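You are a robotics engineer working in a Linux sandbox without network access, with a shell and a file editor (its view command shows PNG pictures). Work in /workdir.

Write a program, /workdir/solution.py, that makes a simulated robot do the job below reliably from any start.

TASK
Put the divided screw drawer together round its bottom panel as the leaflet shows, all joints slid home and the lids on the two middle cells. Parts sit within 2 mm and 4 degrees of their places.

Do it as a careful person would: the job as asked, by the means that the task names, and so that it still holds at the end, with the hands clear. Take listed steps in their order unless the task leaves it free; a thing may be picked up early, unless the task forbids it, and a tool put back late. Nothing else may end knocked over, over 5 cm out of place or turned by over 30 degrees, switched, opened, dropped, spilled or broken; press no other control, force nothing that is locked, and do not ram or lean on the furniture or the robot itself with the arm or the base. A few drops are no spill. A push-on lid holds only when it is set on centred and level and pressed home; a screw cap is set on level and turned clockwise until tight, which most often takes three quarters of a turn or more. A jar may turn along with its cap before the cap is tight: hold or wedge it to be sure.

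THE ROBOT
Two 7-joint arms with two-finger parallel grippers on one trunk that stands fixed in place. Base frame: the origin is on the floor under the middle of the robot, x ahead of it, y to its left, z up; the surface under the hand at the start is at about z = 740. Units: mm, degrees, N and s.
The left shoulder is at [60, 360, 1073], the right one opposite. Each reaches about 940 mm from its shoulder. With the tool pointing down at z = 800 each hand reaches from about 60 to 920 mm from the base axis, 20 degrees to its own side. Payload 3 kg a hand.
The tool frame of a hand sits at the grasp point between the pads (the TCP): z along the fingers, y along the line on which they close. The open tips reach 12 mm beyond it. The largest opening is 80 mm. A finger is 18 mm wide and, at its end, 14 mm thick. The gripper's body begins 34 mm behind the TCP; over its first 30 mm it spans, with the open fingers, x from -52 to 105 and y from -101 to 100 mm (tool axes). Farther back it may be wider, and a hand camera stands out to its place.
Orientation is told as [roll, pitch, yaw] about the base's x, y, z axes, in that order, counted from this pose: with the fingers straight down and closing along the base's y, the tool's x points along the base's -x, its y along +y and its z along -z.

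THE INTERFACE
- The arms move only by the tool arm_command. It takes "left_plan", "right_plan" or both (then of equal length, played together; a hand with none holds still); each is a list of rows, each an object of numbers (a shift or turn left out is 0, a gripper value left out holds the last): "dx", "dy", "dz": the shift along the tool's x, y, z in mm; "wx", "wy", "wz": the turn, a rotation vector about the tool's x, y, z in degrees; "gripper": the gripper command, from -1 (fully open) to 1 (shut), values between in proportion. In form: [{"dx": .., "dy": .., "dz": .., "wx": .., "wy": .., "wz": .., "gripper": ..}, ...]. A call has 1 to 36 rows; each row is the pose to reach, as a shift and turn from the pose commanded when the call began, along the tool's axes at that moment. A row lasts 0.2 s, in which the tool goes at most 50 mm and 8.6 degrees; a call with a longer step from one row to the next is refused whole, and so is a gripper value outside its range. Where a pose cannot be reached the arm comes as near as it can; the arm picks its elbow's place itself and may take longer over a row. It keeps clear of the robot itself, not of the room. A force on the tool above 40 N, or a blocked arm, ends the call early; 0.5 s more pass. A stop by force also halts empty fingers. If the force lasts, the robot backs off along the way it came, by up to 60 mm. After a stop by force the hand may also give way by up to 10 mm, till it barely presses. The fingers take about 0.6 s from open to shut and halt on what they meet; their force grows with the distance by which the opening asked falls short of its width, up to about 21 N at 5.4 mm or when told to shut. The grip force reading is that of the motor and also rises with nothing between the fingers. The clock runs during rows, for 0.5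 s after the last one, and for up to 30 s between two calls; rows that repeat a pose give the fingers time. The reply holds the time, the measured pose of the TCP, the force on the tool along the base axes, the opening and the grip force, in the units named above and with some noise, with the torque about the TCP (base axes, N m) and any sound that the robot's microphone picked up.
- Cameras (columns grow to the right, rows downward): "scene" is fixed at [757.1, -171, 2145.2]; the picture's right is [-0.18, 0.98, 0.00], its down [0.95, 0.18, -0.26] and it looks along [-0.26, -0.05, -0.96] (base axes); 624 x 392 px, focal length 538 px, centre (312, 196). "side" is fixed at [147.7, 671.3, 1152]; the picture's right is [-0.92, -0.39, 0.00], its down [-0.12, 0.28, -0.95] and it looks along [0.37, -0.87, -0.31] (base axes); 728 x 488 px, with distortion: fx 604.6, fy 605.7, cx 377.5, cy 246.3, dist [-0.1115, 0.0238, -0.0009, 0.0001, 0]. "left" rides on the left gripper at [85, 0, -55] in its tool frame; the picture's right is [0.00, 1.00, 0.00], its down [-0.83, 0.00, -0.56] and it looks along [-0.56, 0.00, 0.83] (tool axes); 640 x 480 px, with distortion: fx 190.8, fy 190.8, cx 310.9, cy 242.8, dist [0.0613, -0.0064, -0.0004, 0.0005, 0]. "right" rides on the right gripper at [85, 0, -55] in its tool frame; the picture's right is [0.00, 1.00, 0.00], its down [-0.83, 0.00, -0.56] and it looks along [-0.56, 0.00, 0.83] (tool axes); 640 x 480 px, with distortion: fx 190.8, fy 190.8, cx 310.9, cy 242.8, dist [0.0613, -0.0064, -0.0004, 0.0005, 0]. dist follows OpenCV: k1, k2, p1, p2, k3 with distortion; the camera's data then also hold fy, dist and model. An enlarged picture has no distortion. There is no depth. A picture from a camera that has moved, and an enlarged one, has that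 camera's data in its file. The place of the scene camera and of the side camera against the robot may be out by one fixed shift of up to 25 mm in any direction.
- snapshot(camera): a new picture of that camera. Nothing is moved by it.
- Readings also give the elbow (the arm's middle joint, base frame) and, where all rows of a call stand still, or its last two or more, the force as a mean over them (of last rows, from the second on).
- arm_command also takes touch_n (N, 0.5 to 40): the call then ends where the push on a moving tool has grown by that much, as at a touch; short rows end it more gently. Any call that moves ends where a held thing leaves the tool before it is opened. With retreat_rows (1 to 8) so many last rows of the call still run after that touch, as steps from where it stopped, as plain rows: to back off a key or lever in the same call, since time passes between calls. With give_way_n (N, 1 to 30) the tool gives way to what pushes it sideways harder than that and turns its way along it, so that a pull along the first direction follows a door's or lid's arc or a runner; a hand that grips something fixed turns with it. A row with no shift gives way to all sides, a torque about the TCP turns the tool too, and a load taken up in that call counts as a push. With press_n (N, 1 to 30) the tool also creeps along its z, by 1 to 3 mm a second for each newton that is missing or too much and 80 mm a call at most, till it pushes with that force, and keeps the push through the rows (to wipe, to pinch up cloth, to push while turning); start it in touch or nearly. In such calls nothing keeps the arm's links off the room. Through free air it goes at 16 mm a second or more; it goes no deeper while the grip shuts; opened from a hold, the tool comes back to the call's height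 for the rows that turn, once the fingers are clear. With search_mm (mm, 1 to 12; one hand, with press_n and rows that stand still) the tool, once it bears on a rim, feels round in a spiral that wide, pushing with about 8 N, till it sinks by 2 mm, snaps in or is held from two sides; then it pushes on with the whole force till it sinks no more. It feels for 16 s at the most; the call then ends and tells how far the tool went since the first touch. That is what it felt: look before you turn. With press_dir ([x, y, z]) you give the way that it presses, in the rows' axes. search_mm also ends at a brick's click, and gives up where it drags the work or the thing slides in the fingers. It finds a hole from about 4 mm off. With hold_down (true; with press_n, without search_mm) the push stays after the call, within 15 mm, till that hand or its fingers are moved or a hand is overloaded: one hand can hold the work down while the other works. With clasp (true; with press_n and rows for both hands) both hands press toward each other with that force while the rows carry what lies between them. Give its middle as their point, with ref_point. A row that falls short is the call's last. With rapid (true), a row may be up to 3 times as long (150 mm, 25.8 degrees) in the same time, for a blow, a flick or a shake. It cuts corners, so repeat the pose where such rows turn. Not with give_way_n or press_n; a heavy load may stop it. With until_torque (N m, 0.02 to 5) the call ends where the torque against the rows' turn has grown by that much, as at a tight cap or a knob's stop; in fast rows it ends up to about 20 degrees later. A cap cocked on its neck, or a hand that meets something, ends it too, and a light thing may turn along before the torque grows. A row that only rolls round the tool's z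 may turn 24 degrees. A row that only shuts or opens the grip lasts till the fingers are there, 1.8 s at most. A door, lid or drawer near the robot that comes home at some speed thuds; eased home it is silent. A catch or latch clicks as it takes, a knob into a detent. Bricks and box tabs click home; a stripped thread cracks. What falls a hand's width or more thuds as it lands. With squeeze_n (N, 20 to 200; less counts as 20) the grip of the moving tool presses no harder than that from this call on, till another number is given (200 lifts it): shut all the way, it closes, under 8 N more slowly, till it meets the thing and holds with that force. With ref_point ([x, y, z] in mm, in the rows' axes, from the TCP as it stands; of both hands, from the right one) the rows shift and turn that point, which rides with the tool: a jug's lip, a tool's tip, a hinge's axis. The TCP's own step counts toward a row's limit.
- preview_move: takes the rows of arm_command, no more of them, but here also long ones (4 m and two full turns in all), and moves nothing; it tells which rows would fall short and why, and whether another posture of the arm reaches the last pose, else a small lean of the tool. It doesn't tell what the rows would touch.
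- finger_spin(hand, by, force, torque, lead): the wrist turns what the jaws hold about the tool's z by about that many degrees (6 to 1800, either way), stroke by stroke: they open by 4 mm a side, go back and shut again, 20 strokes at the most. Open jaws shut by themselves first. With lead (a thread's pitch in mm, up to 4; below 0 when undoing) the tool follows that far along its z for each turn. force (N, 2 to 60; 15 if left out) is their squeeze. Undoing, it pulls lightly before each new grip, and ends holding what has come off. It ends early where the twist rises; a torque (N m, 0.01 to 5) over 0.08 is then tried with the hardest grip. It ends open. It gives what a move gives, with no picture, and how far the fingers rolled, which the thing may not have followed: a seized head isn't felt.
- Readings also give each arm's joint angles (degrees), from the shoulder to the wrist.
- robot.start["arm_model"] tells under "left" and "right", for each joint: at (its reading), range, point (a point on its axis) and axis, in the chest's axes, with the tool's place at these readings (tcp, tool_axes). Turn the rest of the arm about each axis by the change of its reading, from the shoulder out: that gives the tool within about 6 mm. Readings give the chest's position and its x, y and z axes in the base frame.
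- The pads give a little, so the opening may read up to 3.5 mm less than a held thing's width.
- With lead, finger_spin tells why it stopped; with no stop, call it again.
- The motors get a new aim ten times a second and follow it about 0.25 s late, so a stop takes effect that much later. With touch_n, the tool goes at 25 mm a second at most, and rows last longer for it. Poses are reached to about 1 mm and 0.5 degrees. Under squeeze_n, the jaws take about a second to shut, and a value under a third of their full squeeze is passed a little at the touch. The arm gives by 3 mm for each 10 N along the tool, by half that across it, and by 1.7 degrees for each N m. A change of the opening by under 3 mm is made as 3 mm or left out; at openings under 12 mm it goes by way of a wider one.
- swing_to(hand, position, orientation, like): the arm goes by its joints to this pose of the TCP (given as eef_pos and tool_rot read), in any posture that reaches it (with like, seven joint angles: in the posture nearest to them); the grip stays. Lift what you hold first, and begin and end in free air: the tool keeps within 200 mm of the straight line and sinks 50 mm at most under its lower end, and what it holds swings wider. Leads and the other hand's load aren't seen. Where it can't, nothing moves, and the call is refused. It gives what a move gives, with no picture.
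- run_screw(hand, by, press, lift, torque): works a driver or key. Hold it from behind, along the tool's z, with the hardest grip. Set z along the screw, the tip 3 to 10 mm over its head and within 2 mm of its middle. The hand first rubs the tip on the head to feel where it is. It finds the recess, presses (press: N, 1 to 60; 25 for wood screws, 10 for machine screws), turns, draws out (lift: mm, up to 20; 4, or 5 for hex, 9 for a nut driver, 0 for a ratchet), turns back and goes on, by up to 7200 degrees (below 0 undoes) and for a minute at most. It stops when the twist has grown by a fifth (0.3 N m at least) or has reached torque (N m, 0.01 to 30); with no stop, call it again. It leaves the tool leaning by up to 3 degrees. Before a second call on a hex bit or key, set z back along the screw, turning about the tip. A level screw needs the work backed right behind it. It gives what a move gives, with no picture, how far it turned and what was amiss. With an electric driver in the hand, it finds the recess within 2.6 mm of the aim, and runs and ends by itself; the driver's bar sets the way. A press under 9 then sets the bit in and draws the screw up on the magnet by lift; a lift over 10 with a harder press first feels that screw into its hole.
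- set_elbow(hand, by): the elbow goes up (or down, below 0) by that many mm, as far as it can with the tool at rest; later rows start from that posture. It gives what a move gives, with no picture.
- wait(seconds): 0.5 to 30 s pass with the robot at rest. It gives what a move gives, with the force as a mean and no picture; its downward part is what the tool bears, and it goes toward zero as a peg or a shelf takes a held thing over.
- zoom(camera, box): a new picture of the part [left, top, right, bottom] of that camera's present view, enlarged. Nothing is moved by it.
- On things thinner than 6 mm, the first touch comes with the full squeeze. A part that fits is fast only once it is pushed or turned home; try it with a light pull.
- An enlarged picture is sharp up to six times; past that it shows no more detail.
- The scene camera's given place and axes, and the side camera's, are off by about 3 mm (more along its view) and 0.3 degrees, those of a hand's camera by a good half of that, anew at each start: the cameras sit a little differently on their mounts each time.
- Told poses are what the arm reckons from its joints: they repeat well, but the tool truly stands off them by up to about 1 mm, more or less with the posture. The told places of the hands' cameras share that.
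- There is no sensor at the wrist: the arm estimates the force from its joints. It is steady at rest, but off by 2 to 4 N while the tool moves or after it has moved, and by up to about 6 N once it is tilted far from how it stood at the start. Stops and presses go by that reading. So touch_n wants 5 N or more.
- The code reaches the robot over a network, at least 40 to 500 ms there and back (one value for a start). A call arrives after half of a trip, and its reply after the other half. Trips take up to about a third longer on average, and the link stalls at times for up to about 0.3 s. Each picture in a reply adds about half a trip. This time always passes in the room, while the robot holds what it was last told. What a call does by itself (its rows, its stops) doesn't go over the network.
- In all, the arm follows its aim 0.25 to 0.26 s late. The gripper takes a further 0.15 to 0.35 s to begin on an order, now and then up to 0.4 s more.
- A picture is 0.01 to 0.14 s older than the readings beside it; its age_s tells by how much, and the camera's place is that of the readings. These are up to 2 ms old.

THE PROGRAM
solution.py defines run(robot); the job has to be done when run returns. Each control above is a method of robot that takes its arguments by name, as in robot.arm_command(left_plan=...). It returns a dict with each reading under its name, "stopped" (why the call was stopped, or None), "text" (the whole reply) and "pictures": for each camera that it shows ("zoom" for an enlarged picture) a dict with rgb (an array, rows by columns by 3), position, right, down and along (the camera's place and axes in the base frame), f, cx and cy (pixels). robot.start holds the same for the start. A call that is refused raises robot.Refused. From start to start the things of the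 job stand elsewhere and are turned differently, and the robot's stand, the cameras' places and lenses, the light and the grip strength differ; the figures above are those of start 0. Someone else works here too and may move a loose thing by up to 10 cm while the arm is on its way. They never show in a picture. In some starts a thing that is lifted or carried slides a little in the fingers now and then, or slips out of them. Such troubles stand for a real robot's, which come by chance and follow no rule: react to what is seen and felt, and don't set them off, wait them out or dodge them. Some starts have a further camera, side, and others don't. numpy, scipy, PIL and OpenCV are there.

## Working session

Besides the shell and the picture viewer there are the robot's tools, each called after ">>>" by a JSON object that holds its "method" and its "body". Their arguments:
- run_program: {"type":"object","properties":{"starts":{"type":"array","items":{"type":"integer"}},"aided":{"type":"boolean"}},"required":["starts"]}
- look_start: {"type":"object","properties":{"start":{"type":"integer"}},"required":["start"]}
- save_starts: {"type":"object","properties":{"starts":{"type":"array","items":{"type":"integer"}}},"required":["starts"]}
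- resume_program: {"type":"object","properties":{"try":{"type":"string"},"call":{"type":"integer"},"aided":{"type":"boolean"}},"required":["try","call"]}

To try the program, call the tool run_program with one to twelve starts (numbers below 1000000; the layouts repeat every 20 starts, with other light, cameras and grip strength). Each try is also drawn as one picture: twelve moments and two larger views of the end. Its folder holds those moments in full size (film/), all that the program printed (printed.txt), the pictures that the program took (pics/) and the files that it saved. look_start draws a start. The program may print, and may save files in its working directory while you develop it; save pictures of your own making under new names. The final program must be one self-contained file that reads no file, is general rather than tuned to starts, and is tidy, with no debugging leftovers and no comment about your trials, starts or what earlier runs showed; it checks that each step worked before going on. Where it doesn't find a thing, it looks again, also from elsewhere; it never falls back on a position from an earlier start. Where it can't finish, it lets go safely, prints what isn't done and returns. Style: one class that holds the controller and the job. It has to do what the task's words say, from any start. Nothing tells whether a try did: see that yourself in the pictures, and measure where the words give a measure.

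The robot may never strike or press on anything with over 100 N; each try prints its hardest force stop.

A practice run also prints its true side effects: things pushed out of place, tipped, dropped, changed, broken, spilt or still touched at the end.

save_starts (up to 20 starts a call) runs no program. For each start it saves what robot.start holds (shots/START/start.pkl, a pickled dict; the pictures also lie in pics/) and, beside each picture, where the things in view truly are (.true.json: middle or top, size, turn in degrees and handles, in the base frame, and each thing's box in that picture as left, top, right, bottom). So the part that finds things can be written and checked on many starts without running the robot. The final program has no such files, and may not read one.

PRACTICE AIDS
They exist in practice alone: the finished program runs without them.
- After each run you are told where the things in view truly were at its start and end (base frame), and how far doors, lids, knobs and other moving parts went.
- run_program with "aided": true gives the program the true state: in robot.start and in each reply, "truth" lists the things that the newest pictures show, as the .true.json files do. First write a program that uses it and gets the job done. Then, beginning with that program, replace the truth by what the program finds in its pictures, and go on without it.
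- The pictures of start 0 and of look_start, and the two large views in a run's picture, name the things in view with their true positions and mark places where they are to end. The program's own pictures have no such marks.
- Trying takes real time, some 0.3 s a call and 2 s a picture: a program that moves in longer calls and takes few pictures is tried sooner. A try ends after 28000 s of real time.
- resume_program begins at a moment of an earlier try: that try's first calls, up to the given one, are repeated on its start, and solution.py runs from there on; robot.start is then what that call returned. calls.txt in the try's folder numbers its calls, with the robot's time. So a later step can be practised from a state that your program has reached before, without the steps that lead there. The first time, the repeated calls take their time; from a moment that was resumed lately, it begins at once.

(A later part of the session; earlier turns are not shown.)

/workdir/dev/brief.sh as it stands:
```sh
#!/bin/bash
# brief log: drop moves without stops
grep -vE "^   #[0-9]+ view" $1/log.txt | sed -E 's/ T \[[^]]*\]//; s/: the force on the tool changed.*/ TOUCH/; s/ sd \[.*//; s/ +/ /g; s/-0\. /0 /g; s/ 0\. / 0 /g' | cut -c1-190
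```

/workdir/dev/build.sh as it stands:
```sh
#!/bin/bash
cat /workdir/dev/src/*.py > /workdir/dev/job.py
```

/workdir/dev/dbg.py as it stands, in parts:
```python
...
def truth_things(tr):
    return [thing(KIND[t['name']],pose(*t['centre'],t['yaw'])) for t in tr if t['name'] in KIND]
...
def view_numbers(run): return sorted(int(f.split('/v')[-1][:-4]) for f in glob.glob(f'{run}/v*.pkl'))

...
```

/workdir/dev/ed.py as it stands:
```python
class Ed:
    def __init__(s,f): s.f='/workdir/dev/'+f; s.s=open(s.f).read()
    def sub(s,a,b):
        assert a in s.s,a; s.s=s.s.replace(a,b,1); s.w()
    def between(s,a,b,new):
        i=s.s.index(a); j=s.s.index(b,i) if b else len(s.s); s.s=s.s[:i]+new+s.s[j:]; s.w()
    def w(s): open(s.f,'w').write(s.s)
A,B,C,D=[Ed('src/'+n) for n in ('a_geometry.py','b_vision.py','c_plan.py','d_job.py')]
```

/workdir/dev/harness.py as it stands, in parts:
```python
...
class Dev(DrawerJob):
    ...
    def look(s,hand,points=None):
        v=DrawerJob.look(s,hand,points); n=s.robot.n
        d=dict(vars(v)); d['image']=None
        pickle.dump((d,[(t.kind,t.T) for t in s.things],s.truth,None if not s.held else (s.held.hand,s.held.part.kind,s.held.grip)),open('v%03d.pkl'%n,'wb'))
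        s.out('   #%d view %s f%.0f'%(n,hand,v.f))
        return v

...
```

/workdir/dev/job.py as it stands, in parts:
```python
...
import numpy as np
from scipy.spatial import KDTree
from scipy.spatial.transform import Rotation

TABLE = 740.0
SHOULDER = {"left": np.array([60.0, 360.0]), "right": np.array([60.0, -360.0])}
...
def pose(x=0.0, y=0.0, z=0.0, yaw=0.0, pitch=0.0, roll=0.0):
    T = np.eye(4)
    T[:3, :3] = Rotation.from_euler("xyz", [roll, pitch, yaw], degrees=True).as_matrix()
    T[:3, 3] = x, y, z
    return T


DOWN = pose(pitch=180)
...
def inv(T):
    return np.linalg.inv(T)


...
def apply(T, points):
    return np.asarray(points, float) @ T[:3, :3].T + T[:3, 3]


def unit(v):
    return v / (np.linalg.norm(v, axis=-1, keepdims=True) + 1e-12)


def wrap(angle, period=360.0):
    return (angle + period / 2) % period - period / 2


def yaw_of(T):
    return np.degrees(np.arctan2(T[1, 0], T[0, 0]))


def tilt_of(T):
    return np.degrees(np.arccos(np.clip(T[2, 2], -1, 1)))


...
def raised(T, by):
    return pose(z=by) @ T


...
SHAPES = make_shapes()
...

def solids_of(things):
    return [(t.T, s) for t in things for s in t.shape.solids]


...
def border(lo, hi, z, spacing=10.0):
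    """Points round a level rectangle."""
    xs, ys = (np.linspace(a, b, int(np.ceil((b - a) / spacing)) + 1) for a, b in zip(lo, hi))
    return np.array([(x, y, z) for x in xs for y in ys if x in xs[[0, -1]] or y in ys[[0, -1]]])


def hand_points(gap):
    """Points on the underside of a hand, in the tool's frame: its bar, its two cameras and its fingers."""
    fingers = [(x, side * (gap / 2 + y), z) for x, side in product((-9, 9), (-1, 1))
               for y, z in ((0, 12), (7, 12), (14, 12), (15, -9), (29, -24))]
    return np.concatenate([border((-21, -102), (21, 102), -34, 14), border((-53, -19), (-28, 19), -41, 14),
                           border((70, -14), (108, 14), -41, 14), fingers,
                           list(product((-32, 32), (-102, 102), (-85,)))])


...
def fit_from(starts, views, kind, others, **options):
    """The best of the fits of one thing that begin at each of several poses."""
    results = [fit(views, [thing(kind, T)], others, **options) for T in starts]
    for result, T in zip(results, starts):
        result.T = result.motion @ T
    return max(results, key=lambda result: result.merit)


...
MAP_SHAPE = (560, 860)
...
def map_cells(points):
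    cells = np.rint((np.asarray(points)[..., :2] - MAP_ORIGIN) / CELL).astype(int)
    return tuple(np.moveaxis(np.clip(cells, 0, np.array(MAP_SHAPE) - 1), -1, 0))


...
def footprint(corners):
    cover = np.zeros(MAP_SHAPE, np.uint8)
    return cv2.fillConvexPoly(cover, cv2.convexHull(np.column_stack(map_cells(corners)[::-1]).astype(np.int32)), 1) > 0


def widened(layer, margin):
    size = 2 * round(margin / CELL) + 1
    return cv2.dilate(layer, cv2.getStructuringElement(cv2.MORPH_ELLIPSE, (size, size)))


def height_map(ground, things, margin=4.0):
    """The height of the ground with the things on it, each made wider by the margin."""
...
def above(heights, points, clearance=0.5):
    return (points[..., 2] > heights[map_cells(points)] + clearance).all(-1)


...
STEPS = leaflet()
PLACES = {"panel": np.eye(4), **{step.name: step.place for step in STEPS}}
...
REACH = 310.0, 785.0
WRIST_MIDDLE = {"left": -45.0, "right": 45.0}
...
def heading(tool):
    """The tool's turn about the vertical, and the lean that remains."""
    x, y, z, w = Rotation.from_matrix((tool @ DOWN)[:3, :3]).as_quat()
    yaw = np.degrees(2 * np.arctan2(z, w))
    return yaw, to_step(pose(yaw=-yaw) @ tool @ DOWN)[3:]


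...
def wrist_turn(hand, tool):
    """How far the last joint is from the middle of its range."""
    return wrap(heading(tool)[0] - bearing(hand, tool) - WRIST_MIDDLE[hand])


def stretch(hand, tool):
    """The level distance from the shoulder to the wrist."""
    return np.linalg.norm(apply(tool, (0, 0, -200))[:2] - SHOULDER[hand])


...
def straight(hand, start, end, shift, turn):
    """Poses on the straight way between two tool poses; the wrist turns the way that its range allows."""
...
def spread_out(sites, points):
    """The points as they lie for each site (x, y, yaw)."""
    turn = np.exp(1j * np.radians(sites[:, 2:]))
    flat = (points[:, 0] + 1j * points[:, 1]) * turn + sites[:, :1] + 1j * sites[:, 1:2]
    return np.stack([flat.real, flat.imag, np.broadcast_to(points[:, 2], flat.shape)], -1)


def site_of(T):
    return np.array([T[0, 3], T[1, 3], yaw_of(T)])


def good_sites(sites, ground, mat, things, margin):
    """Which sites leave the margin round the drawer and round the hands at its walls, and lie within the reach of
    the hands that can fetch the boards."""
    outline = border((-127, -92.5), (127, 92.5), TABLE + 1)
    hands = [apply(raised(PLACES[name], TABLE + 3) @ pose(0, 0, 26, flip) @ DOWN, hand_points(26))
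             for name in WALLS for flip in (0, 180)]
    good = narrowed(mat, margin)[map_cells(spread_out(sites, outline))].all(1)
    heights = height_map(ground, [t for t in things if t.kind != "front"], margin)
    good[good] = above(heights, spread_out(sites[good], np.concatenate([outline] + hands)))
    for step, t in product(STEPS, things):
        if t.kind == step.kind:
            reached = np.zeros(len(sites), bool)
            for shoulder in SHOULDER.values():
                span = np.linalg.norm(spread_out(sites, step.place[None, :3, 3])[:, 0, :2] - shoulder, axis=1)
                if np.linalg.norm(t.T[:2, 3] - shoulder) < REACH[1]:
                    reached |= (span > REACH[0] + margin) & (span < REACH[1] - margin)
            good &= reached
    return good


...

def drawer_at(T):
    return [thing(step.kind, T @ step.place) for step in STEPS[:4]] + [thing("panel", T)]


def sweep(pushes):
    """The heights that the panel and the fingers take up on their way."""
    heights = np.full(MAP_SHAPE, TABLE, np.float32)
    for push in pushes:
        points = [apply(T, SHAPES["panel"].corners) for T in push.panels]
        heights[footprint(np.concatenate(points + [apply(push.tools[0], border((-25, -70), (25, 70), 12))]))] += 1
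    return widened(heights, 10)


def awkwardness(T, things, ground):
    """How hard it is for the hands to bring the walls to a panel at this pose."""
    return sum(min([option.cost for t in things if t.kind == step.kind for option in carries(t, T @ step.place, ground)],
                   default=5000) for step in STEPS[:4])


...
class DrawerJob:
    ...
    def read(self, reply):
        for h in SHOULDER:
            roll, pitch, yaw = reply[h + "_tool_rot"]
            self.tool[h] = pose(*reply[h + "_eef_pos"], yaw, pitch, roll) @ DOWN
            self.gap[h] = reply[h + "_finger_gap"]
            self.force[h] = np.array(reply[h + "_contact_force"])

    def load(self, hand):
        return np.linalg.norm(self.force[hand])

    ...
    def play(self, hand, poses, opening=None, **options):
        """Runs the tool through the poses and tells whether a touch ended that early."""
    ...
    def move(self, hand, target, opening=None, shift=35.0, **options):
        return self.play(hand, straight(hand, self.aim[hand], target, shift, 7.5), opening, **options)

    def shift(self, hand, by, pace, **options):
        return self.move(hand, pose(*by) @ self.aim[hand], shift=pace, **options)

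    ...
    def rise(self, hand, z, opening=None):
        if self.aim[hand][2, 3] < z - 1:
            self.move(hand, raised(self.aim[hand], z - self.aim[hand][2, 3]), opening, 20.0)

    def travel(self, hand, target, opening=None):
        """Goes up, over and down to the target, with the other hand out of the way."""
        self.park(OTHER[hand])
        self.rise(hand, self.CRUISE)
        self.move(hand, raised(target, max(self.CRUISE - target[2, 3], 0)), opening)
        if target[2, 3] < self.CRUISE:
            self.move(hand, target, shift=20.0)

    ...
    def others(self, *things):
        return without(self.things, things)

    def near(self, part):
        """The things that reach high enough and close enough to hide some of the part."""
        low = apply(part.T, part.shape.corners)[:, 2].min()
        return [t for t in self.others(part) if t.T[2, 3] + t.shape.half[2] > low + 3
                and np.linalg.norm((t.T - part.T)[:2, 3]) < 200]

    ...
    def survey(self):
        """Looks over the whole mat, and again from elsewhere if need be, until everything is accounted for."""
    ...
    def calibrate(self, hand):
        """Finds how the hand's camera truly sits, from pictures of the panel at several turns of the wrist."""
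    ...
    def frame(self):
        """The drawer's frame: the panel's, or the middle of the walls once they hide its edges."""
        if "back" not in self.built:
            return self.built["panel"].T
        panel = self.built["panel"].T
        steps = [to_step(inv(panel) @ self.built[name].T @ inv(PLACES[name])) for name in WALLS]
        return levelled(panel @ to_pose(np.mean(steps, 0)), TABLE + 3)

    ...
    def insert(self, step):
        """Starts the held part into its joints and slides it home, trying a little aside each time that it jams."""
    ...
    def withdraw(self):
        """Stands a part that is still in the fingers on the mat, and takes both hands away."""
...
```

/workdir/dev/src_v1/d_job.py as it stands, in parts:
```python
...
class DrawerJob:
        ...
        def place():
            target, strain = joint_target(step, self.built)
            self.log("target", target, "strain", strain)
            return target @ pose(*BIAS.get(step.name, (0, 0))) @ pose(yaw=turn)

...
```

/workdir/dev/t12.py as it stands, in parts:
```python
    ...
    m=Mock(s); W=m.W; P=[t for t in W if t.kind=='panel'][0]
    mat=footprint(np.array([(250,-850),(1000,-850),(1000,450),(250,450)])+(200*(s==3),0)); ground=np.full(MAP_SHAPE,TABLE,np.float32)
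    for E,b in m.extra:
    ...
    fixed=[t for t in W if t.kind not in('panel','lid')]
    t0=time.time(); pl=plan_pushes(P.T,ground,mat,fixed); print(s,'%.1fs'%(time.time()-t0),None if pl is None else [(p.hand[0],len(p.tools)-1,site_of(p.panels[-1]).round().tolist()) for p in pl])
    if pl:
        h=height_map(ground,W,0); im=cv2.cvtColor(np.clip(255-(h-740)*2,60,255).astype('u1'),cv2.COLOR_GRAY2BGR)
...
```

```bash
cd /workdir; cat > solution.py <<'E'
import sys; sys.path.insert(0,'/workdir/dev')
from harness import *
def make(P,side,middle,turn,skew,lean,n):
    depth=SHAPES['panel'].half[side%2]
    edge=pose(yaw=90*side); way=edge@pose(yaw=skew)
    stride=way@pose(yaw=turn/2)@pose(20)@pose(yaw=turn/2)@inv(way)
    motions=[np.linalg.matrix_power(stride,k) for k in range(n+1)]
    best=None
    for flip in (0,180):
        tip=edge@pose(-depth,middle,-1.9+lean/12,0,lean)@pose(-9,0,12,flip)@DOWN
        tools=np.array([P@M@tip for M in motions]); tools=np.concatenate([[P@pose(*(edge[:3,0]*-9))@tip],tools])
        if lean and flip==180: continue
        for h in SHOULDER:
            c=max(abs(wrist_turn(h,T)) for T in tools)+.3*stretch(h,tools[0])+5*max(0,stretch(h,tools[0])-780)
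            if best is None or c<best[0]: best=(c,h,tools,P@motions[-1])
    return best
def run(robot):
    j=Dev(robot); j.survey(); j.calibrate('right'); j.calibrate('left'); panel=j.built['panel']
    panel.T=min((panel.T,panel.T@pose(yaw=180)),key=lambda T:abs(yaw_of(T)))
    for a in [(0,-29,8,0,0,2),(2,29,-8,0,0,2),(1,-55,12,0,0,2),(3,55,-12,0,0,2),(0,0,0,0,30,2),(2,0,0,0,30,2),(1,-20,0,20,0,2),(3,0,0,0,0,2),(0,-29,4,0,0,2),(2,29,-4,0,18,2)]:
        P=panel.T; c,h,tools,want=make(P,*a)
        try:
            j.travel(h,raised(tools[0],110),80); j.move(h,raised(tools[0],30),shift=15.); j.move(h,tools[0],shift=4.,touch_n=10)
            j.play(h,[T for x,y in zip(tools,tools[1:]) for T in straight(h,x,y,5.,5.)],touch_n=15)
            F=j.force[h]
            j.shift(h,4*unit((j.tool[h]-panel.T)[:3,3]*(1,1,0)),4.); j.rise(h,915); panel.T=want
            j.travel(h,pose(*want[:2,3],930,heading(j.tool[h])[0])@DOWN)
            v=j.look(h); r=fit_from([want@pose(yaw=k) for k in (0,-10,10,-20,20)],[v],'panel',j.others(panel),window=(14,14,0,0,0,6)); panel.T=r.T
            E=P@pose(yaw=90*a[0]); Q=pose(yaw=90*a[0])
            print(a,h,'want',site_of(inv(E)@want@Q).round(1),'got',site_of(inv(E)@r.T@Q).round(1),'sup %.2f'%r.support,F)
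        except Trouble as t: print(a,t); j.rise(h,915)
    j.withdraw()
E
```

```text
(no output)
```

>>> {"method": "run_program", "body": {"starts": [4], "aided": true}}

```text
start 4: the program ran to its end; ended at 260 s after 119 calls; force stops 0; side effects: none; picture: runs/022_start4/film.png
truly, at the start (base frame, mm): drawer bottom panel middle [501.0, -179.0, 743.0], turned 12.0 degrees; walnut drawer front middle [536.0, -536.0, 784.0], turned -59.0 degrees; drawer back middle [585.0, -507.0, 784.0], turned 121.0 degrees; dovetailed drawer side middle [599.0, 91.0, 784.0], turned 95.0 degrees; long divider middle [436.0, -596.0, 771.0], turned -59.0 degrees; walnut cell lid middle [306.0, -291.0, 752.0], turned -140.0 degrees; dovetailed drawer side middle [657.0, 95.0, 784.0], turned 95.0 degrees; long divider middle [486.0, -566.0, 771.0], turned -59.0 degrees; walnut cell lid middle [291.0, -456.0, 752.0], turned -119.0 degrees; short divider middle [426.0, 77.0, 771.0], turned -85.0 degrees; short divider middle [484.0, 81.0, 771.0], turned -85.0 degrees; short divider middle [541.0, 86.0, 771.0], turned -85.0 degrees; five-slot stand middle [541.0, 86.0, 752.0], turned -85.0 degrees; screw drawer leaflet middle [814.0, -318.0, 873.0], turned -86.0 degrees; four-slot stand middle [511.0, -551.0, 752.0], turned -59.0 degrees
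truly, at the end (base frame, mm): drawer bottom panel middle [556.0, -259.0, 743.0], turned 18.0 degrees; walnut drawer front middle [536.0, -536.0, 784.0], turned -59.0 degrees; drawer back middle [585.0, -507.0, 784.0], turned 121.0 degrees; dovetailed drawer side middle [599.0, 91.0, 784.0], turned 95.0 degrees; long divider middle [436.0, -596.0, 771.0], turned -59.0 degrees; walnut cell lid middle [306.0, -291.0, 752.0], turned -140.0 degrees; dovetailed drawer side middle [657.0, 95.0, 784.0], turned 95.0 degrees; long divider middle [486.0, -566.0, 771.0], turned -59.0 degrees; walnut cell lid middle [291.0, -456.0, 752.0], turned -119.0 degrees; short divider middle [426.0, 77.0, 771.0], turned -85.0 degrees; short divider middle [483.0, 82.0, 771.0], turned -85.0 degrees; short divider middle [541.0, 86.0, 771.0], turned -85.0 degrees; hold-down arm middle [414.0, 599.0, 768.0], turned -90.0 degrees; hold-down arm middle [342.0, 599.0, 768.0], turned -90.0 degrees; stop block middle [486.0, 635.0, 760.0], turned -90.0 degrees; clamp board middle [450.0, 605.0, 747.0], turned -90.0 degrees
(0, -29, 8, 0, 0, 2) the arm does not reach that far
(2, 29, -8, 0, 0, 2) right want [ 39.5  -5.6 -16. ] got [ 64.3  -2.3 -15.2] sup 0.29 [ 1.1 -1.1 -0.1]
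(1, -55, 12, 0, 0, 2) the arm does not reach that far
(3, 55, -12, 0, 0, 2) right want [ 38.9  -8.3 -24. ] got [ 35.4  -7.6 -22.1] sup 0.36 [ 0.8 -0.6 -1.3]
(0, 0, 0, 0, 30, 2) right want [40. -0. -0.] got [42.4 -1.7 -1.8] sup 0.33 [-1.3 -2.3  5.5]
(2, 0, 0, 0, 30, 2) right want [40.  0.  0.] got [40.   4.   2.7] sup 0.32 [4.9 1.3 7.3]
(1, -20, 0, 20, 0, 2) right want [37.6 13.7  0. ] got [38.4 -3.2 -3.2] sup 0.16 [ 0.6 -1.1  0.7]
(3, 0, 0, 0, 0, 2) right want [40.  0.  0.] got [37.9 -2.1  3.8] sup 0.35 [ 0.5 -1.1 -0.4]
(0, -29, 4, 0, 0, 2) right want [39.9  2.8  8. ] got [49.6 -4.1  2.4] sup 0.34 [-0.4 -2.3 -0.9]
(2, 29, -4, 0, 18, 2) the arm does not reach that far
```

```bash
cd /workdir; dev/brief.sh runs/022_start4 | grep -vE "^miss" | sed -n '12,75p'
```

```text
search panel [0.84, 0.41, 0.84, 0.46] (499.83 -180.39 0.00 | y11.86 p0.00 r0.00)
search stand4 [0.83, 0.64, 0.59, 0.36] (510.16 -551.93 0.00 | y-59.20 p-0.00 r-0.00)
search stand5 [0.87, 0.62, 0.44, 0.66] (540.24 84.68 0.00 | y-85.36 p0.00 r-0.00)
search lid [0.91, 0.91, 0.43, 0.41] (304.97 -291.11 -0.00 | y40.39 p0.00 r-0.00)
search lid [0.91, 0.43, 0.41, 0.4] (289.60 -455.86 -0.00 | y61.25 p0.00 r-0.00)
 #11 arm_c r t49 [500.4, -179.5, 930.1] [-0.3, 0.0, -58.1] F [-1.8, -0.9, 0.8] g 80.0 
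 #13 arm_c r t52 [541.7, -282.1, 959.5] [-0.1, -0.1, 22.4] F [-1.4, -0.8, 1.5] g 80.0 
 #15 arm_c r t55 [458.7, -79.3, 959.7] [-0.3, -0.1, 22.2] F [1.7, -3.9, -0.1] g 80.0 
 #17 arm_c r t58 [499.8, -180.4, 929.5] [0.1, -0.1, 102.2] F [1.9, -0.9, 0.8] g 80.0 
 #19 arm_c r t61 [500.0, -180.7, 914.8] [-0.1, 0.0, 22.1] F [0.3, -2.0, 0.7] g 80.0 
mount right sup 0.93 m0.93 n2638 step [0 0 0 0 0. 0 0.01 0 0 0 0 0 ]
 #21 arm_c r t63 [499.9, -180.8, 980.6] [-0.1, 0.0, 22.3] F [-0.2, -1.7, -1.0] g 80.0 
 #22 arm_c r t66 [399.8, -600.1, 1060.5] [0.4, -0.2, 0.1] F [0.8, -0.3, 0.7] g 80.0 
 #23 arm_c l t71 [500.4, -181.2, 930.0] [-0.2, 0.1, -130.7] F [1.6, 1.6, 1.0] g 80.0 
 #25 arm_c l t74 [415.6, -249.8, 959.7] [0.2, 0.0, -50.4] F [1.8, 1.0, 2.4] g 80.0 
 #27 arm_c l t76 [586.4, -111.0, 960.2] [-0.1, 0.0, -50.9] F [0.0, 2.0, 1.6] g 80.0 
 #29 arm_c l t80 [501.7, -180.5, 929.6] [-0.2, -0.1, 29.4] F [1.0, 2.3, 1.3] g 80.0 
 #31 arm_c l t83 [501.3, -181.2, 914.8] [-0.2, 0.2, -50.9] F [1.9, 2.6, -1.4] g 80.0 
mount left sup 0.92 m0.91 n2637 step [0 0 0 0 0 0 0. 0 0 0 0 -0.]
 #33 arm_c l t85 [501.2, -181.2, 979.8] [-0.2, 0.2, -50.7] F [1.1, 2.0, -0.4] g 80.0 
 #34 arm_c l t90 [401.7, 559.8, 1060.9] [-0.2, 0.0, -0.2] F [1.3, 2.0, 0.9] g 80.0 
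 #35 arm_c r t93 [385.0, -234.0, 914.6] [-0.1, -0.1, 12.0] F [0.5, -2.2, -0.7] g 80.0 
 #36 arm_c r t94 [385.2, -234.2, 863.3] [-0.1, -0.1, 12.0] F [0.3, -1.9, 0.0] g 80.0 
 #37 arm_c r t96 [384.7, -234.1, 782.8] [-0.1, -0.1, 12.0] F [0.5, -1.8, 0.0] g 80.0 
 #38 arm_c r t99 [385.3, -234.8, 758.0] [-0.2, -0.1, 12.0] F [0.2, -0.4, 0.3] g 80.0 {'touch_n': 10} stopped in row 8 (right hand) TOUCH
 #39 arm_c r t100 [386.4, -234.0, 757.7] [-0.7, 0.0, 11.7] F [1.0, 0.6, -1.9] g 80.0 {'touch_n': 15} stopped in row 2 (right hand) TOUCH
 #40 arm_c r t101 [382.4, -235.2, 757.7] [-0.6, 0.0, 11.7] F [2.1, -1.0, -1.1] g 80.0 
 #41 arm_c r t103 [381.1, -234.2, 914.3] [-0.6, -0.1, 11.7] F [0.7, -2.1, -1.2] g 80.0 
 #42 arm_c r t105 [548.7, -192.5, 930.3] [-0.3, 0.3, 2.2] F [1.2, -1.6, -0.1] g 80.0 
 #43 arm_c r t107 [663.2, -132.5, 915.3] [0.0, -0.4, 28.2] F [1.3, -2.3, 0.5] g 80.0 
 #44 arm_c r t108 [664.0, -131.8, 864.5] [0.0, -0.4, 28.1] F [-0.4, -1.9, 0.6] g 80.0 
 #45 arm_c r t110 [663.6, -132.4, 783.0] [0.1, -0.3, 28.1] F [-0.1, -2.9, 1.5] g 80.0 
 #46 arm_c r t112 [664.1, -133.1, 753.7] [0.1, -0.3, 28.1] F [1.2, 0.0, -0.1] g 80.0 {'touch_n': 10} 
 #47 arm_c r t116 [622.3, -183.7, 753.2] [0.0, 0.0, 12.1] F [1.1, -1.1, -0.1] g 80.0 {'touch_n': 15} 
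 #48 arm_c r t116 [625.9, -184.4, 752.7] [0.0, 0.1, 12.1] F [1.4, -1.3, 1.5] g 80.0 
 #49 arm_c r t119 [625.5, -184.4, 914.8] [0.0, 0.1, 12.1] F [1.0, -2.6, -0.8] g 80.0 
 #50 arm_c r t120 [501.8, -179.6, 929.7] [0.0, -0.1, 12.1] F [1.3, 0.7, 0.4] g 80.0 
 #52 arm_c r t125 [556.4, -278.2, 914.7] [0.0, -0.2, 102.6] F [0.9, -0.6, -0.5] g 80.0 
 #53 arm_c r t126 [556.6, -277.6, 863.2] [0.1, -0.1, 102.9] F [0.8, -0.8, 0.2] g 80.0 
 #54 arm_c r t128 [557.0, -278.1, 783.5] [0.1, -0.1, 102.9] F [-0.5, -2.6, 0.7] g 80.0 
 #55 arm_c r t131 [556.9, -278.9, 757.6] [0.1, -0.1, 102.9] F [2.1, -1.1, -0.8] g 80.0 {'touch_n': 10} stopped in row 8 (right hand) TOUCH
 #56 arm_c r t132 [557.1, -277.2, 757.8] [0.0, 0.0, 102.8] F [1.4, -1.7, -0.1] g 80.0 {'touch_n': 15} stopped in row 3 (right hand) TOUCH
 #57 arm_c r t133 [559.4, -281.2, 757.6] [0.1, 0.0, 102.8] F [1.6, -0.9, -0.2] g 80.0 
 #58 arm_c r t135 [559.4, -280.7, 914.6] [0.0, 0.0, 102.8] F [-0.8, 0.1, -1.8] g 80.0 
 #59 arm_c r t137 [495.4, -139.8, 930.6] [-0.2, 0.1, 89.0] F [0.5, -1.2, -1.1] g 80.0 
 #60 arm_c r t139 [449.1, -46.1, 915.1] [0.0, 0.0, 127.2] F [1.3, -1.6, 0.1] g 80.0 
 #61 arm_c r t140 [449.0, -45.5, 862.7] [0.2, -0.1, 127.0] F [2.0, -2.8, -1.9] g 80.0 
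 #62 arm_c r t142 [449.4, -45.9, 782.5] [0.2, -0.1, 127.0] F [0.0, -1.9, -0.8] g 80.0 
 #63 arm_c r t144 [449.7, -46.0, 754.5] [-0.2, -0.3, 126.7] F [0.2, -3.0, 2.8] g 80.0 {'touch_n': 10} 
 #64 arm_c r t148 [515.0, -94.1, 752.8] [0.3, -0.1, 102.9] F [0.8, -0.6, -1.3] g 80.0 {'touch_n': 15} 
 #65 arm_c r t149 [516.9, -91.3, 752.6] [0.3, -0.1, 102.9] F [0.5, -1.9, 0.1] g 80.0 
 #66 arm_c r t152 [517.7, -91.6, 914.7] [0.3, -0.1, 102.9] F [-0.8, -2.2, -2.3] g 80.0 
 #67 arm_c r t153 [481.2, -193.8, 929.8] [0.2, -0.2, 102.9] F [0.3, -0.7, 0.6] g 80.0 
 #69 arm_c r t158 [365.2, -221.2, 914.4] [-0.2, 29.9, 14.5] F [0.8, -3.2, -0.6] g 80.0 
 #70 arm_c r t159 [365.5, -220.8, 868.1] [-0.1, 30.0, 14.7] F [0.0, -0.9, 1.1] g 80.0 
 #71 arm_c r t161 [365.2, -221.0, 788.7] [-0.1, 29.9, 14.7] F [2.7, -3.1, 1.5] g 80.0 
 #72 arm_c r t163 [365.3, -220.8, 758.9] [-0.1, 29.9, 14.8] F [1.7, -2.8, 0.9] g 80.0 {'touch_n': 10} 
 #73 arm_c r t166 [413.3, -208.3, 760.1] [-0.6, 29.9, 14.4] F [-1.3, -2.3, 5.5] g 80.0 {'touch_n': 15} 
 #74 arm_c r t167 [409.5, -209.4, 757.6] [-0.3, 29.9, 14.7] F [1.0, -2.7, 0.8] g 80.0 
 #75 arm_c r t169 [409.5, -209.1, 914.6] [-0.1, 29.8, 14.8] F [1.3, -2.9, -1.1] g 80.0 
 #76 arm_c r t171 [518.4, -180.7, 929.9] [0.1, 0.3, 14.7] F [0.7, 0.7, -1.5] g 80.0 
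 #78 arm_c r t178 [636.3, -155.7, 914.8] [-0.1, 30.2, -167.1] F [1.6, 0.7, 0.6] g 80.0 
 #79 arm_c r t179 [636.6, -154.5, 869.1] [-0.2, 30.2, -167.2] F [1.9, -3.1, -1.1] g 80.0 
 #80 arm_c r t181 [636.4, -155.0, 787.6] [-0.2, 30.1, -167.3] F [2.0, 0.0, 2.2] g 80.0 
```

View /workdir/runs/022_start4/film.png

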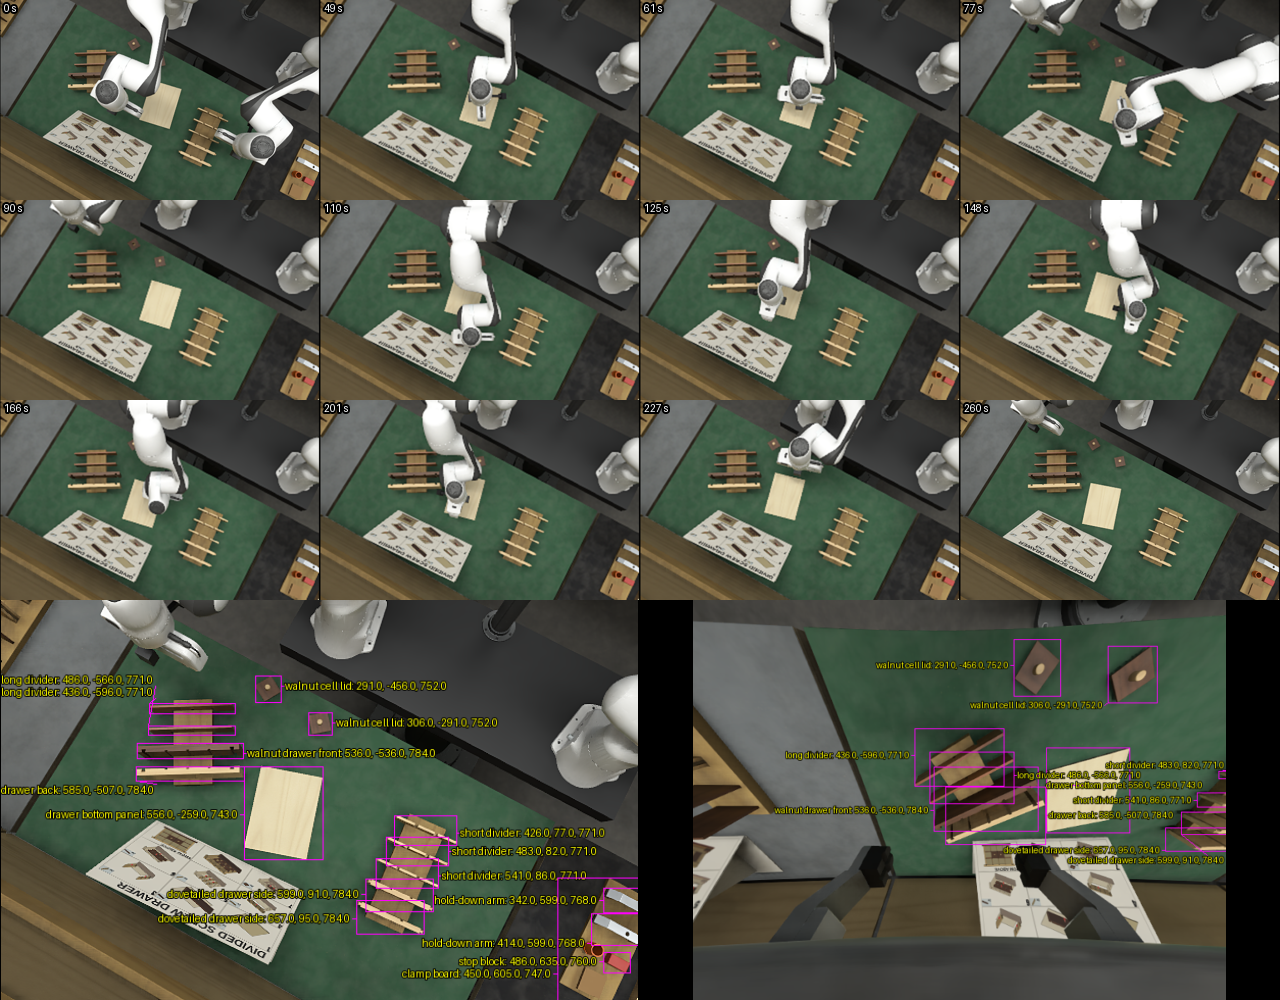

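```bash
cd /workdir/dev; python3 - <<'E'
from dbg import *
run='../runs/022_start4'
for n in view_numbers(run):
    d,th,tr,held=pickle.load(open(f'{run}/v{n:03d}.pkl','rb'))
    print(n,[(t['centre'],t['yaw']) for t in tr if 'panel' in t['name']],[site_of(T).round(1) for k,T in th if k=='panel'])
E
```

```text
3 [([501.0, -179.0, 743.0], 12.0)] [array([0., 0., 0.])]
5 [([501.0, -179.0, 743.0], 12.0)] [array([0., 0., 0.])]
8 [([501.0, -179.0, 743.0], 12.0)] [array([0., 0., 0.])]
10 [([501.0, -179.0, 743.0], 12.0)] [array([0., 0., 0.])]
12 [([501.0, -179.0, 743.0], 12.0)] [array([ 499.8, -180.4,   11.9])]
14 [([501.0, -179.0, 743.0], 12.0)] [array([ 499.8, -180.4,   11.9])]
16 [([501.0, -179.0, 743.0], 12.0)] [array([ 499.8, -180.4,   11.9])]
18 [([501.0, -179.0, 743.0], 12.0)] [array([ 499.8, -180.4,   11.9])]
20 [([501.0, -179.0, 743.0], 12.0)] [array([ 499.8, -180.4,   11.9])]
24 [([501.0, -179.0, 743.0], 12.0)] [array([ 501.2, -180.7,   11.9])]
26 [([501.0, -179.0, 743.0], 12.0)] [array([ 501.2, -180.7,   11.9])]
28 [([501.0, -179.0, 743.0], 12.0)] [array([ 501.2, -180.7,   11.9])]
30 [([501.0, -179.0, 743.0], 12.0)] [array([ 501.2, -180.7,   11.9])]
32 [([501.0, -179.0, 743.0], 12.0)] [array([ 501.2, -180.7,   11.9])]
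51 [([499.0, -269.0, 743.0], 13.0)] [array([ 501.7, -179.7,   12. ])]
68 [([499.0, -267.0, 743.0], 13.0)] [array([ 481.4, -194.1,   12.8])]
77 [([538.0, -258.0, 743.0], 12.0)] [array([ 518.5, -180.7,   14.7])]
86 [([504.0, -270.0, 743.0], 14.0)] [array([ 482.2, -190.7,   12.9])]
95 [([503.0, -270.0, 743.0], 14.0)] [array([ 459.8, -162. ,   15.6])]
104 [([503.0, -270.0, 743.0], 14.0)] [array([ 484.4, -195.8,   12.4])]
113 [([556.0, -259.0, 743.0], 18.0)] [array([ 519.5, -180.4,   24.1])]
```

```bash
cd /workdir; python3 - <<'E'
s=open('solution.py').read()
s=s.replace("j=Dev(robot); j.survey(); j.calibrate('right'); j.calibrate('left'); panel=j.built['panel']","""j=Dev(robot); j.things=truth_things(j.truth); panel=[t for t in j.things if t.kind=='panel'][0]; j.built={'panel':panel}; j.calibrate('right')
    def see(h):
        v=j.look(h); t=[t for t in truth_things(j.truth) if t.kind=='panel'][0].T; t=min((t,t@pose(yaw=180)),key=lambda T:abs(yaw_of(T)))
        r=fit_from([t],[v],'panel',j.others(panel),window=(3,3,0,0,0,2)); panel.T=r.T; return r""")
s=s.replace("for h in SHOULDER:\n            c=","for h in ['right']:\n            c=")
s=s.replace("j.travel(h,raised(tools[0],110),80); ","j.travel(h,raised(tools[0],110),80); see(h); P=panel.T; c,h,tools,want=make(P,*a); j.move(h,raised(tools[0],110)); ")
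s=s.replace("v=j.look(h); r=fit_from([want@pose(yaw=k) for k in (0,-10,10,-20,20)],[v],'panel',j.others(panel),window=(14,14,0,0,0,6)); panel.T=r.T","r=see(h)")
s=s.replace("(0,0,0,0,30,2),(2,0,0,0,30,2),","(2,0,0,0,30,2),(0,0,0,0,30,2),")
open('solution.py','w').write(s)
E
```

```text
(no output)
```

>>> {"method": "run_program", "body": {"starts": [16], "aided": true}}

```text
start 16: the program ran to its end; ended at 184 s after 121 calls; force stops 0; side effects: dr lid1 on the floor; picture: runs/023_start16/film.png
truly, at the start (base frame, mm): drawer bottom panel middle [521.0, -192.0, 743.0], turned 45.0 degrees; walnut drawer front middle [477.0, -488.0, 784.0], turned -97.0 degrees; drawer back middle [535.0, -495.0, 784.0], turned 83.0 degrees; dovetailed drawer side middle [575.0, 122.0, 784.0], turned 81.0 degrees; long divider middle [362.0, -474.0, 771.0], turned -97.0 degrees; walnut cell lid middle [328.0, -154.0, 752.0], turned -18.0 degrees; dovetailed drawer side middle [632.0, 113.0, 784.0], turned 81.0 degrees; long divider middle [420.0, -481.0, 771.0], turned -97.0 degrees; walnut cell lid middle [332.0, -285.0, 752.0], turned 117.0 degrees; short divider middle [403.0, 149.0, 771.0], turned -99.0 degrees; short divider middle [460.0, 140.0, 771.0], turned -99.0 degrees; short divider middle [518.0, 131.0, 771.0], turned -99.0 degrees; five-slot stand middle [518.0, 131.0, 752.0], turned -99.0 degrees; four-slot stand middle [449.0, -485.0, 752.0], turned -97.0 degrees; screw drawer leaflet middle [822.0, -88.0, 873.0], turned -102.0 degrees
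truly, at the end (base frame, mm): drawer bottom panel middle [394.0, -240.0, 743.0], turned 25.0 degrees; walnut drawer front middle [473.0, -488.0, 784.0], turned -87.0 degrees; drawer back middle [532.0, -480.0, 784.0], turned 93.0 degrees; dovetailed drawer side middle [575.0, 122.0, 784.0], turned 81.0 degrees; long divider middle [357.0, -488.0, 771.0], turned -87.0 degrees; walnut cell lid middle [324.0, -147.0, 752.0], turned -24.0 degrees; dovetailed drawer side middle [632.0, 113.0, 784.0], turned 81.0 degrees; long divider middle [415.0, -485.0, 771.0], turned -87.0 degrees; walnut cell lid middle [662.0, -635.0, 13.0], turned -49.0 degrees; short divider middle [403.0, 149.0, 771.0], turned -99.0 degrees; short divider middle [460.0, 140.0, 771.0], turned -99.0 degrees; short divider middle [518.0, 131.0, 771.0], turned -99.0 degrees; hold-down arm middle [464.0, 649.0, 768.0], turned -90.0 degrees; four-slot stand middle [444.0, -484.0, 752.0], turned -87.0 degrees; clamp board middle [500.0, 655.0, 747.0], turned -90.0 degrees; stop block middle [536.0, 685.0, 760.0], turned -90.0 degrees
(0, -29, 8, 0, 0, 2) the arm does not reach that far
(2, 29, -8, 0, 0, 2) right want [ 39.5  -5.6 -16. ] got [ 44.2  -5.5 -13.3] sup 0.93 [ 1.8 -0.5  0.3]
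(1, -55, 12, 0, 0, 2) right want [38.9  8.3 24. ] got [48.5 10.2 19.3] sup 0.93 [-1.4 -0.5  2.6]
(3, 55, -12, 0, 0, 2) right want [ 38.9  -8.3 -24. ] got [ 47.9  -8.7 -18.8] sup 0.93 [ 0.3 -0.8  1.1]
(2, 0, 0, 0, 30, 2) right want [40. -0.  0.] got [40.2  0.1 -0. ] sup 0.93 [-0.7 -1.7  3.3]
(0, 0, 0, 0, 30, 2) right want [40.  0.  0.] got [ 0.6 -0.2 -0.1] sup 0.93 [2.9 1.9 2.8]
(1, -20, 0, 20, 0, 2) right want [37.6 13.7 -0. ] got [26.4  5.5  0.9] sup 0.93 [0.3 1.3 1.2]
(3, 0, 0, 0, 0, 2) right want [40. -0.  0.] got [ 0.7  0.2 -0. ] sup 0.93 [-2.3  0.5  3.9]
(0, -29, 4, 0, 0, 2) the arm does not reach that far
(2, 29, -4, 0, 18, 2) right want [39.9 -2.8 -8. ] got [42.2 -3.8 -7.7] sup 0.93 [2.1 1.6 3.5]
```

```bash
cd /workdir/dev; python3 - <<'E'
from ed import *
C.between('def good_sites(','def drawer_at(','''PUSH_COST = 100.0
RELAY_COST = 250.0


def site_costs(sites, ground, mat, things):
    """How unfit each site is for building. It needs room round the drawer and round the hands at its walls, and
    every board's place has to lie within reach, best that of a hand that can also fetch the board."""
    outline = border((-127, -92.5), (127, 92.5), TABLE + 1)
    hands = [apply(raised(PLACES[name], TABLE + 3) @ pose(0, 0, 26, flip) @ DOWN, hand_points(26))
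             for name in WALLS for flip in (0, 180)]
    costs = np.where(mat[map_cells(spread_out(sites, outline))].all(1), 0.0, np.inf)
    for step in STEPS:
        spans = np.linalg.norm(spread_out(sites, step.place[None, :3, 3])[..., :2] - list(SHOULDER.values()), axis=2)
        excess = np.maximum(np.maximum(REACH[0] + 30 - spans, spans - REACH[1] + 30), 0)
        strain = np.where(excess < 45, excess ** 2 / 20, np.inf)
        parts = [t for t in things if t.kind == step.kind]
        for t in parts:
            remote = np.linalg.norm(t.T[:2, 3] - list(SHOULDER.values()), axis=1) > REACH[1]
            costs += (strain + RELAY_COST * remote).min(1) / len(parts)
    for margin, penalty in ((5, np.inf), (12, 50), (20, 30)):
        heights = height_map(ground, [t for t in things if t.kind != "front"], margin)
        for points in [outline] + hands:
            live = np.nonzero(np.isfinite(costs))[0]
            costs[live[~above(heights, spread_out(sites[live], points))]] += penalty / (1 if points is outline else 8)
    return costs


@cache
def ways_to_push():
    """Pushes with both open fingertips on an edge of the panel, in the panel's frame. The panel runs square to
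    that edge, on a curve that may be the tighter the farther to one side the fingers stand."""
    ways = []
    bends = [(0, 0)] + [(s * bend, s * aside) for s in (-1, 1) for bend, aside in ((0, 0.5), (0.5, 0), (0.5, 1), (1, 1))]
    for side, (lean, flip), (bend, aside) in product(range(4), ((0, 0), (0, 180), (16, 0), (16, 180), (30, 0)), bends):
        depth, width = SHAPES["panel"].half[[side % 2, 1 - side % 2]]
        edge, half_turn = pose(yaw=90 * side), pose(yaw=bend * width / 29)
        tool = edge @ pose(-depth - lean / 10, aside * (53 - width), -1.9 - lean / 60, 0, lean) @ pose(-9, 0, 12, flip) @ DOWN
        ways.append(Record(tool=tool, approach=pose(*(-9 * edge[:3, 0])) @ tool,
                           stride=edge @ half_turn @ pose(20) @ half_turn @ inv(edge),
                           cost=PUSH_COST + 12 * abs(bend) + 8 * abs(aside) + lean / 2))
    return ways


def try_push(sites, way, high, low):
    """For each site and each number of strides for which a push is possible: the site's number, the hand's,
    the strides, and the site that is reached. The hand has to stay above `high` and the panel above `low`."""
    rim = border((-107.5, -81), (107.5, 81), TABLE + 3, 25)
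    numbers, able, rows = np.arange(len(sites)), np.ones((len(sites), 2), bool), []
    for strides in range(8):
        tool = raised(way.tool if strides else way.approach, TABLE + 3)
        if strides:
            sites = np.c_[spread_out(sites, way.stride[None, :3, 3])[:, 0, :2], sites[:, 2] + yaw_of(way.stride)]
        out = spread_out(sites, apply(tool, [(0, 0, -200)]))[..., :2] - list(SHOULDER.values())
        span = np.linalg.norm(out, axis=2)
        twist = sites[:, 2:] + heading(tool)[0] - np.degrees(np.arctan2(out[..., 1], out[..., 0]))
        able &= (span > REACH[0]) & (span < REACH[1] + 8) & (np.abs(wrap(twist - list(WRIST_MIDDLE.values()))) < 145)
        free = able.any(1)
        free[free] = above(high, spread_out(sites[free], apply(tool, hand_points(80))), -0.7)
        if strides:
            free[free] = above(low, spread_out(sites[free], rim))
            rows.append(np.c_[numbers, np.where(able, span, np.inf).argmin(1), np.full(len(sites), strides), sites][free])
        numbers, able, sites = numbers[free], able[free], sites[free]
    return np.concatenate(rows)


def plan_pushes(start, ground, mat, things, barred=()):
    """The pushes, if any are worth it, that bring the panel to a good site; None if there is no way.
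    The first push is none of the barred ways."""
    ways = ways_to_push()
    high = height_map(ground, things, 7)
    low = np.where(mat, height_map(ground, [t for t in things if bottom_of(t) < TABLE + 7], 3), np.inf)
    sites, costs, plans, visited = site_of(start)[None], np.zeros(1), [()], np.zeros(0)
    least, best = np.inf, None
    for depth in range(6):
        totals = costs + site_costs(sites, ground, mat, things)
        if totals.min() < least:
            least, best = totals.min(), plans[totals.argmin()]
        if least < costs.min() + PUSH_COST + 20 or depth == 5:
            break
        tried = [(n, try_push(sites, way, high, low)) for n, way in enumerate(ways) if depth or n not in barred]
        rows = np.concatenate([np.c_[np.full(len(r), n), r, costs[r[:, 0].astype(int)] + ways[n].cost + 2 * r[:, 2]]
                               for n, r in tried])
        rows = rows[np.argsort(rows[:, 7])]
        cells, first = np.unique(np.rint(np.c_[rows[:, 4:6] / 14, rows[:, 6] % 180 / 7]) @ (1e6, 1e3, 1), return_index=True)
        rows, visited = rows[first[~np.isin(cells, visited)]], np.r_[visited, cells]
        if not len(rows):
            break
        plans = [plans[parent] + ((n, hand, strides),) for n, parent, hand, strides in rows[:, :4].astype(int)]
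        sites, costs = rows[:, 4:7], rows[:, 7]
    if best is None:
        return None
    pushes = []
    for n, hand, strides in best:
        panels = np.array([start @ np.linalg.matrix_power(ways[n].stride, k) for k in range(strides + 1)])
        tools = np.array([start @ ways[n].approach, *(panels[1:] @ ways[n].tool)])
        pushes.append(Record(way=n, hand=list(SHOULDER)[hand], tools=tools, panels=panels))
        start = panels[-1]
    return pushes


''')
C.between('def sweep(','def awkwardness(','''def sweep(pushes):
    """The heights that the panel and the low parts of the hands take up on their way."""
    heights = np.full(MAP_SHAPE, TABLE, np.float32)
    for push in pushes:
        points = np.concatenate([apply(T, SHAPES["panel"].corners) for T in push.panels]
                                + [apply(T, hand_points(80)) for T in push.tools])
        heights[footprint(points[points[:, 2] < TABLE + 32])] = TABLE + 1
    return widened(heights, 10)


''')
A.sub('from scipy.spatial import KDTree\n','')
A.sub('''def solids_of(things):''','''def bottom_of(t):
    return apply(t.T, t.shape.corners)[:, 2].min()


def solids_of(things):''')
A.sub('def hand_points(gap):','@cache\ndef hand_points(gap):')
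D.sub('''        low = apply(part.T, part.shape.corners)[:, 2].min()
''','''        low = bottom_of(part)
''')
E
./build.sh; python3 - <<'E'
s=open('t12.py').read()
s=s.replace("mat=footprint(np.array([(250,-850),(1000,-850),(1000,450),(250,450)])+(200*(s==3),0))","mat=footprint(np.array([(250,-850),(1000,-850),(1000,450),(250,450)])+(242*(s==3),0))")
s=s.replace("    fixed=[","    if s==3: ground=pickle.load(open('/tmp/scene_3.pkl','rb'))[1]\n    if s==4: P.T=pose(499,-269,743,13)\n    fixed=[")
s=s.replace("(p.hand[0],len(p.tools)-1,","(p.hand[0],round(tilt_of(p.tools[0]@DOWN)),len(p.tools)-1,").replace("for p in pl])\n","for p in pl],site_costs(np.array([site_of(T) for T in (P.T,pl[-1].panels[-1] if pl else P.T)]),ground,mat,fixed))\n")
open('t12.py','w').write(s)
E
export OMP_NUM_THREADS=1 MALLOC_MMAP_THRESHOLD_=1000000000 MALLOC_TRIM_THRESHOLD_=1000000000; time python3 t12.py $(seq 0 19)
```

```text
0 0.2s [] [80. 80.]
1 0.1s [] [0. 0.]
2 8.1s None [inf inf]
3 20.6s [('r', 30, 5, [666.0, -160.0, -172.0])] [ inf 250.]
4 0.1s [] [7.5 7.5]
5 0.1s [] [0. 0.]
6 0.1s [] [0. 0.]
7 0.1s [] [0. 0.]
8 0.1s [] [0. 0.]
9 0.1s [] [0. 0.]
10 9.6s [('r', 0, 5, [474.0, -178.0, 115.0]), ('l', 0, 5, [402.0, -245.0, 152.0]), ('l', 0, 7, [469.0, -122.0, 152.0])] [inf 80.]
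11 0.1s [] [0. 0.]
12 1.8s [('l', 0, 2, [578.0, -206.0, -43.0])] [inf  0.]
13 3.2s None [inf inf]
14 0.2s [] [80. 80.]
15 0.1s [] [0. 0.]
16 0.1s [] [0. 0.]
17 2.0s [('l', 30, 4, [505.0, -241.0, -99.0])] [inf  0.]
18 0.1s [] [0. 0.]
19 0.1s [] [38.87 38.87]
real	0m55.051s
user	0m53.772s
sys	0m1.203s
```

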